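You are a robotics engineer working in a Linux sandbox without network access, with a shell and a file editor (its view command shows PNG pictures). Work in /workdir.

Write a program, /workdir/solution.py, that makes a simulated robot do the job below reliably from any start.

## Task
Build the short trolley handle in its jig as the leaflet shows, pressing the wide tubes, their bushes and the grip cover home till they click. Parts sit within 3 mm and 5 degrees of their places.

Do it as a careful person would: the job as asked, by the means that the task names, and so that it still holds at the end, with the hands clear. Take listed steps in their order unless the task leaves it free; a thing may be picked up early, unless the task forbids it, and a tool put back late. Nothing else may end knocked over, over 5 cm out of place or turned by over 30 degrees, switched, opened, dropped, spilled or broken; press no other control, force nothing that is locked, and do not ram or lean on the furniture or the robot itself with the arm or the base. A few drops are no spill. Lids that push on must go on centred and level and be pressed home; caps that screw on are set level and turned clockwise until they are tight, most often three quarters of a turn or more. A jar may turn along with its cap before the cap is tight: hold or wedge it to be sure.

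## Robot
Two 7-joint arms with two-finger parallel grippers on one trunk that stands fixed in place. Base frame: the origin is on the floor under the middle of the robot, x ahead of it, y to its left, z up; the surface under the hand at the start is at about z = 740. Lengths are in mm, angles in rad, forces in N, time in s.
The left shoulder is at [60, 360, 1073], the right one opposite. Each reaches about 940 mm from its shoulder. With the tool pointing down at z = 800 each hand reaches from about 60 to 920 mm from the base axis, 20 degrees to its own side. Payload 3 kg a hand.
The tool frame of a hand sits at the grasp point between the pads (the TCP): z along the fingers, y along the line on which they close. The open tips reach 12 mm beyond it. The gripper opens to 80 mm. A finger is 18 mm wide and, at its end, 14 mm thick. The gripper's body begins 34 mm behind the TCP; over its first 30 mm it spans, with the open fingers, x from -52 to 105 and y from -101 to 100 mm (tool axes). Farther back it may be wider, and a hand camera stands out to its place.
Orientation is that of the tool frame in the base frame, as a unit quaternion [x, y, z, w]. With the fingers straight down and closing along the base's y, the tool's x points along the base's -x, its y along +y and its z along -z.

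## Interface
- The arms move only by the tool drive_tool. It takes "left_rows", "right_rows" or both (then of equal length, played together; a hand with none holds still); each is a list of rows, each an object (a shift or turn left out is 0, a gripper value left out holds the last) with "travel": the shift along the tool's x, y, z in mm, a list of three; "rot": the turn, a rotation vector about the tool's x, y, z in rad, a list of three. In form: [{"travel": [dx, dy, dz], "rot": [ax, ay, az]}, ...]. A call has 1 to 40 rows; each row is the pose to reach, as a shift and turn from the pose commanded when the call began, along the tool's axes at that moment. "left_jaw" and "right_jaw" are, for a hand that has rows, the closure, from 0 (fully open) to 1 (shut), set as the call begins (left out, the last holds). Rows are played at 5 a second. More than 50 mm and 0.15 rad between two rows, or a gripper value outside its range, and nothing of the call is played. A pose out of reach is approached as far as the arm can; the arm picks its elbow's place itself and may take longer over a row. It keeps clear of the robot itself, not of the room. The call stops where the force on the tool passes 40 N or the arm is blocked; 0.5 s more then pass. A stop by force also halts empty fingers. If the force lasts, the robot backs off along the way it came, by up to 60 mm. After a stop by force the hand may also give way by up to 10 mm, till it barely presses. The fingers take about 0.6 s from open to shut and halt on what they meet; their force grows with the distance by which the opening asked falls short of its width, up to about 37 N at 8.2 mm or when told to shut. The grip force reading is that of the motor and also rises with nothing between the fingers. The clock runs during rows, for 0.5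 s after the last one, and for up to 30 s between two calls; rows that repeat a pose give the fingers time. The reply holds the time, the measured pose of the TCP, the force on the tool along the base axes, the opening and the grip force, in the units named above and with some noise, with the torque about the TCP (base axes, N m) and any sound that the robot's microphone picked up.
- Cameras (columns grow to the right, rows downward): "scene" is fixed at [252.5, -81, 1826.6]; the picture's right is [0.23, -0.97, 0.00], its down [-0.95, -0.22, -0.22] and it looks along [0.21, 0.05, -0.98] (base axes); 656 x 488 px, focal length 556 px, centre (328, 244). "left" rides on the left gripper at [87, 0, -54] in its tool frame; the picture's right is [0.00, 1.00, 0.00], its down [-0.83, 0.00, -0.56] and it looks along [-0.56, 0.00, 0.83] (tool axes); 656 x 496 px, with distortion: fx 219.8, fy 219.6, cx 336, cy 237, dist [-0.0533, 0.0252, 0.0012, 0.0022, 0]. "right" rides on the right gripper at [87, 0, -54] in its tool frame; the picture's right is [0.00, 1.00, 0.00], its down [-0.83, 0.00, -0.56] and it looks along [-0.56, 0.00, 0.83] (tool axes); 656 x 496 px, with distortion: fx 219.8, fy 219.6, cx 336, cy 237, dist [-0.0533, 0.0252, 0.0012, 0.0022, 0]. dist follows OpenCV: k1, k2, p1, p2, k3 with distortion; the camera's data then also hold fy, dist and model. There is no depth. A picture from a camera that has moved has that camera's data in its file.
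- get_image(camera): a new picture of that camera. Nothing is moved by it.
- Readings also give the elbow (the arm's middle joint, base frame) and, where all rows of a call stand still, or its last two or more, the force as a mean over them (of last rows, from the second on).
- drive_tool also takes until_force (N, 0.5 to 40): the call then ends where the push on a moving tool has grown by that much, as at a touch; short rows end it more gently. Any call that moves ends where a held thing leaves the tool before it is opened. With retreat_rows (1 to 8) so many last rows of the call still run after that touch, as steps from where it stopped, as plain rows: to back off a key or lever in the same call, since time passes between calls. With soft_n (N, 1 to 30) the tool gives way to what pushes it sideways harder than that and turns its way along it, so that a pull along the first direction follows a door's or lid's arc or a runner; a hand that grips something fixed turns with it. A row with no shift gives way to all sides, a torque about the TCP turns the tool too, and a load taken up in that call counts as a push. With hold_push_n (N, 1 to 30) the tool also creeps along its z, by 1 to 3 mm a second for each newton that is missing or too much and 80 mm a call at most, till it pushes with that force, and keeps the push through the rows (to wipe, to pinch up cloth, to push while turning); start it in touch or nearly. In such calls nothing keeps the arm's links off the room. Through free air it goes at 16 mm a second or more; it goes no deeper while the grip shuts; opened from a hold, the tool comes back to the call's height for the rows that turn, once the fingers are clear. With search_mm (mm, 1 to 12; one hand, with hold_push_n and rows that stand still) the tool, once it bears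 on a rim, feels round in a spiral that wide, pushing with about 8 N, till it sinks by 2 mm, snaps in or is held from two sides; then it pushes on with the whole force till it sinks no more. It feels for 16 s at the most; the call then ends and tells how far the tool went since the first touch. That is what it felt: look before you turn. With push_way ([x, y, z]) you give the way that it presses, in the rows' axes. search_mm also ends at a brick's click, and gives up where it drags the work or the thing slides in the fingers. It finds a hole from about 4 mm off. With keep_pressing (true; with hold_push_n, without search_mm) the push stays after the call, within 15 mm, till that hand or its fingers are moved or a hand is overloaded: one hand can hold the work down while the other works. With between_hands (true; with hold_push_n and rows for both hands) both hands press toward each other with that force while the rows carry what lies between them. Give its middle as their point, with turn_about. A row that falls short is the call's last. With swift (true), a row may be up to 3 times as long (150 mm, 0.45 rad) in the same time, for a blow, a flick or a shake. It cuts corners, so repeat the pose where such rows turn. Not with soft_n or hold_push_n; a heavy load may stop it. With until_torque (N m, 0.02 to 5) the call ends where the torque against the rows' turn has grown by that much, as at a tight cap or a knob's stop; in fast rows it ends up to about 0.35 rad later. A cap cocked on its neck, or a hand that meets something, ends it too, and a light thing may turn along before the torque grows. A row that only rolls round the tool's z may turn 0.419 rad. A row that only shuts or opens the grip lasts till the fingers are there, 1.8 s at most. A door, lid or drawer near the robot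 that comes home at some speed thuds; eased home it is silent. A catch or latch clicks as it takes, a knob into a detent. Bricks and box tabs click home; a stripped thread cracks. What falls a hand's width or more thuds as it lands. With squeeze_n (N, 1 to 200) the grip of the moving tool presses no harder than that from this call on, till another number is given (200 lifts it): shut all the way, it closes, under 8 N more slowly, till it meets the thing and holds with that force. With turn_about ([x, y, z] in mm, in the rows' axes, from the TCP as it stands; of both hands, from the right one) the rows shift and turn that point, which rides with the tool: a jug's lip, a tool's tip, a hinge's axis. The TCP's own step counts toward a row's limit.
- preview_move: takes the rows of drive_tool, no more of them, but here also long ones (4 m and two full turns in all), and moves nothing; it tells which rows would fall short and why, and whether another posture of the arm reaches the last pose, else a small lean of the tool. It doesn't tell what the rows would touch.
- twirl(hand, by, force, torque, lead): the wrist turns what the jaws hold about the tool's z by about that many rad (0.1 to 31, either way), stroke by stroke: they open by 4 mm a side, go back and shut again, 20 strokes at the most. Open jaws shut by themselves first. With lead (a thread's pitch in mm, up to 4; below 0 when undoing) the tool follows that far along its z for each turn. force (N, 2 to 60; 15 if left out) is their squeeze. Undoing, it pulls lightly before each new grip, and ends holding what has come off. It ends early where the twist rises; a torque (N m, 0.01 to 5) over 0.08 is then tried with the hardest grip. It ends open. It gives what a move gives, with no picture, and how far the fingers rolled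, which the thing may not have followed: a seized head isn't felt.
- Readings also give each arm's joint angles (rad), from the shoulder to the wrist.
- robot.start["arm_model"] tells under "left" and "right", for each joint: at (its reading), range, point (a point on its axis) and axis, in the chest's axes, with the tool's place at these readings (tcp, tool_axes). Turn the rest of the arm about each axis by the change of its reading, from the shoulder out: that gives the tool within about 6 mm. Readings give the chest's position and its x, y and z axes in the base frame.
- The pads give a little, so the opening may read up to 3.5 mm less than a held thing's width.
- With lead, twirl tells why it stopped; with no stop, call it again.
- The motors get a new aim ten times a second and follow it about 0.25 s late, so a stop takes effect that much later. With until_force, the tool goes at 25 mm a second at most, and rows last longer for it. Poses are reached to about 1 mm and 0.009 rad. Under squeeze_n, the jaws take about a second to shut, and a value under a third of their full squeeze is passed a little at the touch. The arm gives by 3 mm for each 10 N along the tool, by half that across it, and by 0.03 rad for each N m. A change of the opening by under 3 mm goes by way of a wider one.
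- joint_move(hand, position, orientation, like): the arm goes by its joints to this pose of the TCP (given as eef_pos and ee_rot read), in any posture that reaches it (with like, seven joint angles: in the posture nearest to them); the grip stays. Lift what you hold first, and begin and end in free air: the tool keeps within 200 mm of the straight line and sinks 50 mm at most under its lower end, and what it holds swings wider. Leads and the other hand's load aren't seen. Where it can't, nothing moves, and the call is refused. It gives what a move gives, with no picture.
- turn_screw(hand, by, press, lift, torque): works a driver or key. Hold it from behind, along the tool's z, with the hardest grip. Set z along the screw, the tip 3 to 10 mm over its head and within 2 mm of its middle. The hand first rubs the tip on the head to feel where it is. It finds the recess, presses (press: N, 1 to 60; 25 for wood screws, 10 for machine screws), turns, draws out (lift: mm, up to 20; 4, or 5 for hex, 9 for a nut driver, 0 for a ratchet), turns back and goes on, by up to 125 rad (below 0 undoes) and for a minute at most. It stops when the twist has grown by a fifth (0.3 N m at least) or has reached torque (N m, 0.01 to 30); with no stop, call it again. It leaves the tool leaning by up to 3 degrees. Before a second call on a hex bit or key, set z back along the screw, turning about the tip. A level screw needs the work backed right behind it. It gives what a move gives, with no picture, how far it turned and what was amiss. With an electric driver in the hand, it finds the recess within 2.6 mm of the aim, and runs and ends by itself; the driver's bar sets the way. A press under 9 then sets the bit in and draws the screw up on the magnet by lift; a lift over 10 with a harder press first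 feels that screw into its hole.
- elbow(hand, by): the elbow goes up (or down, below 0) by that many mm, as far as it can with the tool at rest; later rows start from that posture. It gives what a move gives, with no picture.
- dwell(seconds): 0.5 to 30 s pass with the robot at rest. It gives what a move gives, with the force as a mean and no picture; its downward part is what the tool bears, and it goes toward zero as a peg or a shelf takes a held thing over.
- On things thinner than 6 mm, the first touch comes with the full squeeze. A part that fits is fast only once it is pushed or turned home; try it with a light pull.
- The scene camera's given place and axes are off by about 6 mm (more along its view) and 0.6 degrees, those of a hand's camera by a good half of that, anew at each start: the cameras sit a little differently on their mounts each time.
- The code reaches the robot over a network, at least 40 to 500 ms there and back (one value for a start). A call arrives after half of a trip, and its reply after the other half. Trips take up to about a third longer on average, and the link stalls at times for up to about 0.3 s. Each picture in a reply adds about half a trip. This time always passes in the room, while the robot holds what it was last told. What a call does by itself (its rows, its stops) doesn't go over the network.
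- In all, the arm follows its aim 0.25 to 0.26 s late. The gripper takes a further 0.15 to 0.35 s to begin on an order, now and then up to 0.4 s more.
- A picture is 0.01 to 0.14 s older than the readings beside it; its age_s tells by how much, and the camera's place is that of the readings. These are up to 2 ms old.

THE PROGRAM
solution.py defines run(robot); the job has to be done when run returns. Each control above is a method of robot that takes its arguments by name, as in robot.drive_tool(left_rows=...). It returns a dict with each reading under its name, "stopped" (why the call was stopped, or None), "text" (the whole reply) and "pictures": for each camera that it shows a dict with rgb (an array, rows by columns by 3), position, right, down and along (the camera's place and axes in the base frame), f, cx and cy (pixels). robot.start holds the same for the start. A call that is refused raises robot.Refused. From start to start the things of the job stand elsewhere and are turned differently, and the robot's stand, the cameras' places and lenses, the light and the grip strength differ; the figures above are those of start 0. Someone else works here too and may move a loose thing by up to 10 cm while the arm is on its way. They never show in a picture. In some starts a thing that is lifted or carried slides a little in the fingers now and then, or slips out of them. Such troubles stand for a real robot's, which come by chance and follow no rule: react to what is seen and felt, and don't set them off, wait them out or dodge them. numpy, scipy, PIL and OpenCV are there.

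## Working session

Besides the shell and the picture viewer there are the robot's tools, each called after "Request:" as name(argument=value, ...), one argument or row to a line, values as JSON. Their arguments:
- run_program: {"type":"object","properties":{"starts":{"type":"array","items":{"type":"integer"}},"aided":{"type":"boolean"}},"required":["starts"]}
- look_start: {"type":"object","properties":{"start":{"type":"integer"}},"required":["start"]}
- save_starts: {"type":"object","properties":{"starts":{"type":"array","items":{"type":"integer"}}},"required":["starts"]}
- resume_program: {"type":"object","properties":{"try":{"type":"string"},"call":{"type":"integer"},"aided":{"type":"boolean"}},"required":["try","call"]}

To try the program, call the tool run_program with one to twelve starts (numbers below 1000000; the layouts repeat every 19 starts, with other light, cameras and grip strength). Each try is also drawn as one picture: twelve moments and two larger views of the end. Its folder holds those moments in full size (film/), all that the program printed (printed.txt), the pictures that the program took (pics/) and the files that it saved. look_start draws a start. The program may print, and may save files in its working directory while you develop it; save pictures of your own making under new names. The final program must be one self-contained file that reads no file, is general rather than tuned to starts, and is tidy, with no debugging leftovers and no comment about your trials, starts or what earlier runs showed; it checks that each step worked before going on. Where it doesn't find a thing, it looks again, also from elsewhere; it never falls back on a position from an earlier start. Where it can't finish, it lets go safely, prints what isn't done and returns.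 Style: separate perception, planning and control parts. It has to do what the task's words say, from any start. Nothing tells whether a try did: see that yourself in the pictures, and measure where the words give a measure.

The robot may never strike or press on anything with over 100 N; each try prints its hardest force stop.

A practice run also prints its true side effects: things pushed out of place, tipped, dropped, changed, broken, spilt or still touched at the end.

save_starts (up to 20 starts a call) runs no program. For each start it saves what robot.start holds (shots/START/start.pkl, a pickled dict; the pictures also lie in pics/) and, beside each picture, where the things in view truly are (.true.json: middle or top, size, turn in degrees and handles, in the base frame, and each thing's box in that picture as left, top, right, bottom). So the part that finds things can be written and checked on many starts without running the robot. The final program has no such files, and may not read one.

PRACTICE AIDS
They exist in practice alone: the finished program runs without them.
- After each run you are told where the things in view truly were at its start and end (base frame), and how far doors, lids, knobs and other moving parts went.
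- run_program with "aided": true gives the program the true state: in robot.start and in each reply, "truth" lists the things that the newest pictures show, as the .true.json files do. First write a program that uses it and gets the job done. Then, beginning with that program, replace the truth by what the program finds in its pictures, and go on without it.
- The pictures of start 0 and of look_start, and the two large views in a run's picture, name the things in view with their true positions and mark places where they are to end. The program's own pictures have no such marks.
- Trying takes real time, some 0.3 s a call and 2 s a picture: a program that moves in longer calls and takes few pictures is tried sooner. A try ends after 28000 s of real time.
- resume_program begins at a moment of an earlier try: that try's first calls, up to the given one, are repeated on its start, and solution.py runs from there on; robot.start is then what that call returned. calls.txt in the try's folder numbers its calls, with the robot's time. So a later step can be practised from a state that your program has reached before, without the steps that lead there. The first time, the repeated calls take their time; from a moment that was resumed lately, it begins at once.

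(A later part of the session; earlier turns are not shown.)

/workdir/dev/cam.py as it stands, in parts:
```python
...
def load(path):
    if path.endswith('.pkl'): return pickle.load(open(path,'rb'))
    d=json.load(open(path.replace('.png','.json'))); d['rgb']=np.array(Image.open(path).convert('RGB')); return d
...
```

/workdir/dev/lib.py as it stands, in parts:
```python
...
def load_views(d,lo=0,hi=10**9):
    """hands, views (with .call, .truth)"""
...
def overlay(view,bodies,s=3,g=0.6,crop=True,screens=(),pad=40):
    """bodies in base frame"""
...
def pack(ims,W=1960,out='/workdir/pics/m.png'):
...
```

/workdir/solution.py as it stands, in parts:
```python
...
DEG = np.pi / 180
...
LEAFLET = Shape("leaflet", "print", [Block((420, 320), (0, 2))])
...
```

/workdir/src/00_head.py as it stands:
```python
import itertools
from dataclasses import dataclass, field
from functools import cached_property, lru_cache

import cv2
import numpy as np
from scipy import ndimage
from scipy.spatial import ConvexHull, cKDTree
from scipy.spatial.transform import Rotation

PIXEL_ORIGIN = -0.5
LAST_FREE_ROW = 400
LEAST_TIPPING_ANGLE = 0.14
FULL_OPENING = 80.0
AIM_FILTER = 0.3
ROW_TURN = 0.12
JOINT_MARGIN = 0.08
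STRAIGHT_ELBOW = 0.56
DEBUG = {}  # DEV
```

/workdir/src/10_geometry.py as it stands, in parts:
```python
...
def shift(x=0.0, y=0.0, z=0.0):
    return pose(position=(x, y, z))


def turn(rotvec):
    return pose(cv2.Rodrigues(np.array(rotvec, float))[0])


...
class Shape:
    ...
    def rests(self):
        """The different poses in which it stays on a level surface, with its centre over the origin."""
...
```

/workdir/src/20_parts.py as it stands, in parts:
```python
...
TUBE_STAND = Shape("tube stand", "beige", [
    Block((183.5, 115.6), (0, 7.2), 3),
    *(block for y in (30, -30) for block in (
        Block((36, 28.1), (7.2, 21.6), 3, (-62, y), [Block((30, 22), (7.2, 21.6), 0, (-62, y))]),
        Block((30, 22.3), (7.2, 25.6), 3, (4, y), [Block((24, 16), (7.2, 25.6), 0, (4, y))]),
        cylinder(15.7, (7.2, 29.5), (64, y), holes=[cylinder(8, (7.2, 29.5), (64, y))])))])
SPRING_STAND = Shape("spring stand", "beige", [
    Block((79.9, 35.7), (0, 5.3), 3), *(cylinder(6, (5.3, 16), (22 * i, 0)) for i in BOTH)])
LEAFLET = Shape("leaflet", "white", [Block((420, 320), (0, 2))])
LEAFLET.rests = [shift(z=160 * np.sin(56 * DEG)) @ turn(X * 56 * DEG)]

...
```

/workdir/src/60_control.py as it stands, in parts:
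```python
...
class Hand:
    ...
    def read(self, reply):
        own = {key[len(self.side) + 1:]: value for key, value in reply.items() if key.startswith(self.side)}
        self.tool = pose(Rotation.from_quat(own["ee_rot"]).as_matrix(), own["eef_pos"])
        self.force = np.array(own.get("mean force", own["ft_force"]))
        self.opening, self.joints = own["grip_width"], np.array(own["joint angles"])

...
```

```bash
cd /workdir && sed -i 's/^LAST_FREE_ROW = 400/LAST_FREE_ROW = 400\nFINE_REACH = 3/' src/00_head.py && python - <<'E'
s=open('/workdir/src/20_parts.py').read()
s=s.replace("LEAFLET.rests = [","JIG.rests = TUBE_STAND.rests = SPRING_STAND.rests = [np.eye(4)]\nLEAFLET.rests = [")
open('/workdir/src/20_parts.py','w').write(s)
E
python dev/t7.py 1 q
```

```text
load 0.7135250568389893
jig 0.4
   * [635.7 199.8 747.2] [0. 0. 1.] m 0.61 [0.59 0.68 0.02 0.56] d 0.7
leaflet 2.9
   * [911.4 162.5 873.2] [0.  0.8 0.6] m 0.15 [0.27 0.86 0.74 0.19] d 76.6
tube stand 0.6
   * [740.1 -58.9 754.8] [0. 0. 1.] m 0.62 [0.68 0.9  0.03 0.38] d 0.3
spring stand 0.3
   * [ 595.3 -152.2  748. ] [0. 0. 1.] m 0.75 [0.78 0.95 0.   0.55] d 0.4
button bar 1.6
   * [ 801.2 -264.9  749.5] [0. 0. 1.] m 0.59 [0.66 0.75 0.07 0.51] d 2.0
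     [869.   51.5 749.5] [-0.  0. -1.] m 0.47 [0.36 0.63 0.2  0.5 ] d 321.8
     [881.  101.3 749.5] [-0.  0. -1.] m 0.41 [0.33 0.63 0.29 0.49] d 373.0
     [893.5 115.3 747. ] [ 0. -1.  0.] m 0.28 [0.4  0.64 0.41 0.32] d 389.4
     [886.5  61.4 747. ] [ 0. -1.  0.] m 0.26 [0.39 0.63 0.54 0.42] d 335.5
     [989.  301.6 749.5] [0. 0. 1.] m -0.03 [0.43 0.61 0.85 0.18] d 595.1
     [987.  300.5 747. ] [ 0. -1.  0.] m -0.03 [0.4  0.61 0.86 0.19] d 593.4
     [984.4 252.1 749.5] [0. 0. 1.] m -0.04 [0.41 0.56 0.82 0.17] d 546.8
foot bracket 1.7
   * [502.9 475.8 756.8] [0. 0. 1.] m 0.80 [0.72 0.96 0.01 0.64] d 0.8
     [666.7 478.4 756.8] [-0.  0. -1.] m 0.63 [0.7  0.87 0.04 0.43] d 163.8
     [666.7 486.5 756.8] [0. 0. 1.] m 0.57 [0.69 0.89 0.1  0.36] d 164.1
     [665.6 478.9 759.8] [ 0. -1.  0.] m 0.45 [0.74 0.89 0.25 0.26] d 162.7
     [498.8 476.  759.8] [ 0. -1.  0.] m 0.42 [0.71 0.95 0.37 0.26] d 5.2
     [498.3 480.5 756.8] [-0.  0. -1.] m 0.40 [0.61 0.8  0.33 0.34] d 7.3
grip shell 1.7
   * [663.1 481.2 761.9] [0. 0. 1.] m 0.65 [0.71 0.96 0.28 0.61] d 0.2
     [663.3 480.6 761.9] [-0.  0. -1.] m 0.56 [0.71 0.93 0.27 0.47] d 0.5
     [656.2 480.3 756.9] [ 0. -1.  0.] m 0.46 [0.72 0.87 0.31 0.35] d 8.5
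     [1107.3  662.8  761.9] [-0.  0. -1.] m 0.16 [0.34 0.65 0.44 0.12] d 480.1
     [1108.7  732.3  761.9] [-0.  0. -1.] m 0.16 [0.34 0.65 0.47 0.13] d 511.6
top bezel 1.4
   * [594.  475.6 745.9] [-0.  0. -1.] m 0.81 [0.75 0.9  0.   0.72] d 0.4
     [594.  475.8 746. ] [0. 0. 1.] m 0.80 [0.79 0.91 0.01 0.69] d 0.2
     [812.2 358.8 745.9] [-0.  0. -1.] m 0.37 [0.55 0.68 0.28 0.34] d 247.7
     [584.6 476.9 759.8] [ 0. -1.  0.] m 0.37 [0.6  0.74 0.27 0.26] d 16.7
     [798.3 355.3 759.8] [ 0. -1.  0.] m 0.26 [0.51 0.67 0.38 0.24] d 237.7
grip cover 1.0
   * [809.3 365.  749.2] [0. 0. 1.] m 0.74 [0.66 0.82 0.01 0.66] d 1.3
     [809.1 365.3 749.2] [-0.  0. -1.] m 0.52 [0.65 0.75 0.11 0.41] d 1.2
     [803.8 363.6 757. ] [ 0. -1.  0.] m 0.44 [0.62 0.75 0.14 0.27] d 9.2
wide tube 1.1
   * [530.3 241.  780. ] [0. 0. 1.] m 0.75 [0.75 0.84 0.02 0.68] d 0.4
   * [1057.7  660.7  749.9] [ 0. -1.  0.] m 0.38 [0.5  0.87 0.34 0.23] d 674.9
     [600.8  20.7 753.8] [1. 0. 0.] m 0.36 [0.49 0.47 0.22 0.48] d 4.4
     [1086.1  754.9  753.8] [1. 0. 0.] m 0.34 [0.47 0.9  0.4  0.17] d 757.6
     [1085.5  753.   749.9] [ 0. -1.  0.] m 0.29 [0.5  0.89 0.47 0.16] d 756.1
     [1068.1  717.5  749.9] [ 0. -1.  0.] m 0.27 [0.49 0.95 0.6  0.19] d 719.4
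     [1068.6  669.8  753.8] [1. 0. 0.] m 0.26 [0.48 0.95 0.58 0.16] d 689.0
guide bush 1.7
   * [873.   59.7 753.3] [ 0.  -1.  -0.2] m 0.44 [0.72 0.87 0.26 0.27] d 424.8
   * [868.5  35.7 753.3] [ 0.  -1.  -0.2] m 0.44 [0.72 0.85 0.26 0.28] d 435.5
     [878.7  92.2 757.1] [ 1.   0.  -0.2] m 0.43 [0.66 0.83 0.27 0.3 ] d 412.1
     [879.9  82.6 753.3] [ 0.  -1.  -0.2] m 0.43 [0.71 0.84 0.27 0.29] d 418.1
     [872.4  65.5 757.1] [ 1.   0.  -0.2] m 0.42 [0.68 0.82 0.26 0.29] d 421.2
     [864.5  23.6 757.1] [ 1.   0.  -0.2] m 0.34 [0.67 0.81 0.41 0.28] d 439.9
     [959.  -32.  750.9] [0. 0. 1.] m 0.21 [0.67 0.95 0.65 0.13] d 504.9
     [974.1 342.6 750.9] [0. 0. 1.] m 0.17 [0.67 0.95 0.84 0.24] d 451.9
return spring 0.8
   * [814.6 112.  751. ] [0. 0. 1.] m 0.70 [0.8  0.94 0.01 0.46] d 0.4
   * [584.4 -39.1 751. ] [0. 0. 1.] m 0.66 [0.9  0.93 0.   0.39] d 1.7
     [ 515.5 -301.8  746. ] [ 0. -1.  0.] m 0.37 [0.65 0.73 0.24 0.24] d 272.4
     [ 520.3 -276.3  746. ] [ 0. -1.  0.] m 0.33 [0.62 0.7  0.27 0.23] d 246.4
     [ 529.4 -273.9  746. ] [ 0. -1.  0.] m 0.30 [0.65 0.6  0.27 0.27] d 242.0
     [ 523.8 -273.   751. ] [0. 0. 1.] m 0.24 [0.62 0.62 0.32 0.18] d 242.3
```

View /workdir/pics/m.png

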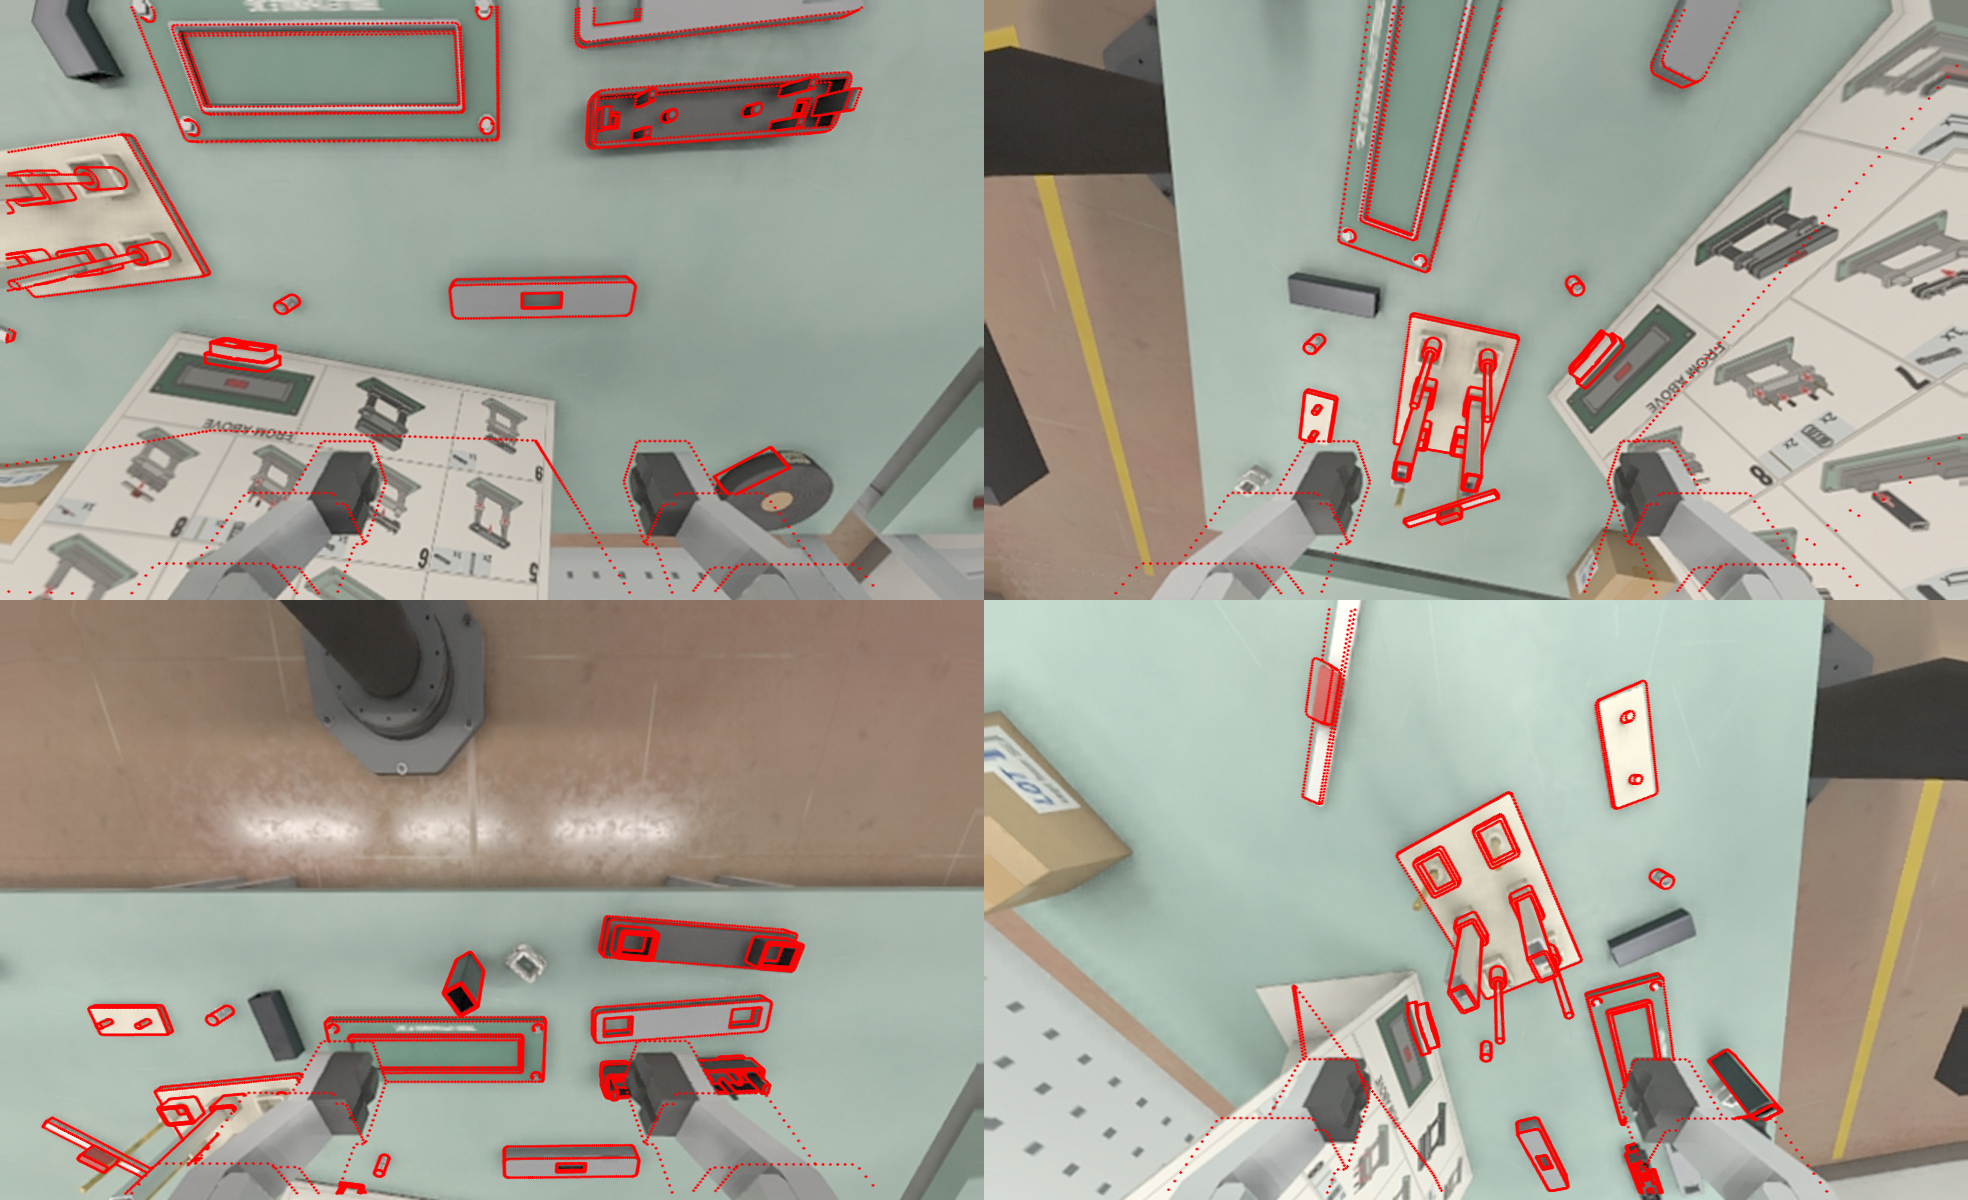

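```bash
cd /workdir && cat > dev/t8.py <<'E'
exec(open('/workdir/dev/lib.py').read())
cal=pickle.load(open('keep/cal0.pkl','rb')); ims=[]
for s,idx in ((3,(2,3,4,10,11,12)),):
    H,views=load_views(f'keep/sv/{s}'); mounts,J,tt=cal[s]
    for k in H: H[k].mount=mounts[k]
    lf=[t for t in tt if t['name']=='leaflet'][0]
    T=shift(*lf['centre'][:2],740)@turn(Z*lf['yaw']*DEG)@LEAFLET.rests[0]
    ims+=[overlay(views[i],[(LEAFLET,T)],s=1,crop=False) for i in idx]
pack(ims,W=2000)
E
python dev/t8.py
```

```text
(no output)
```

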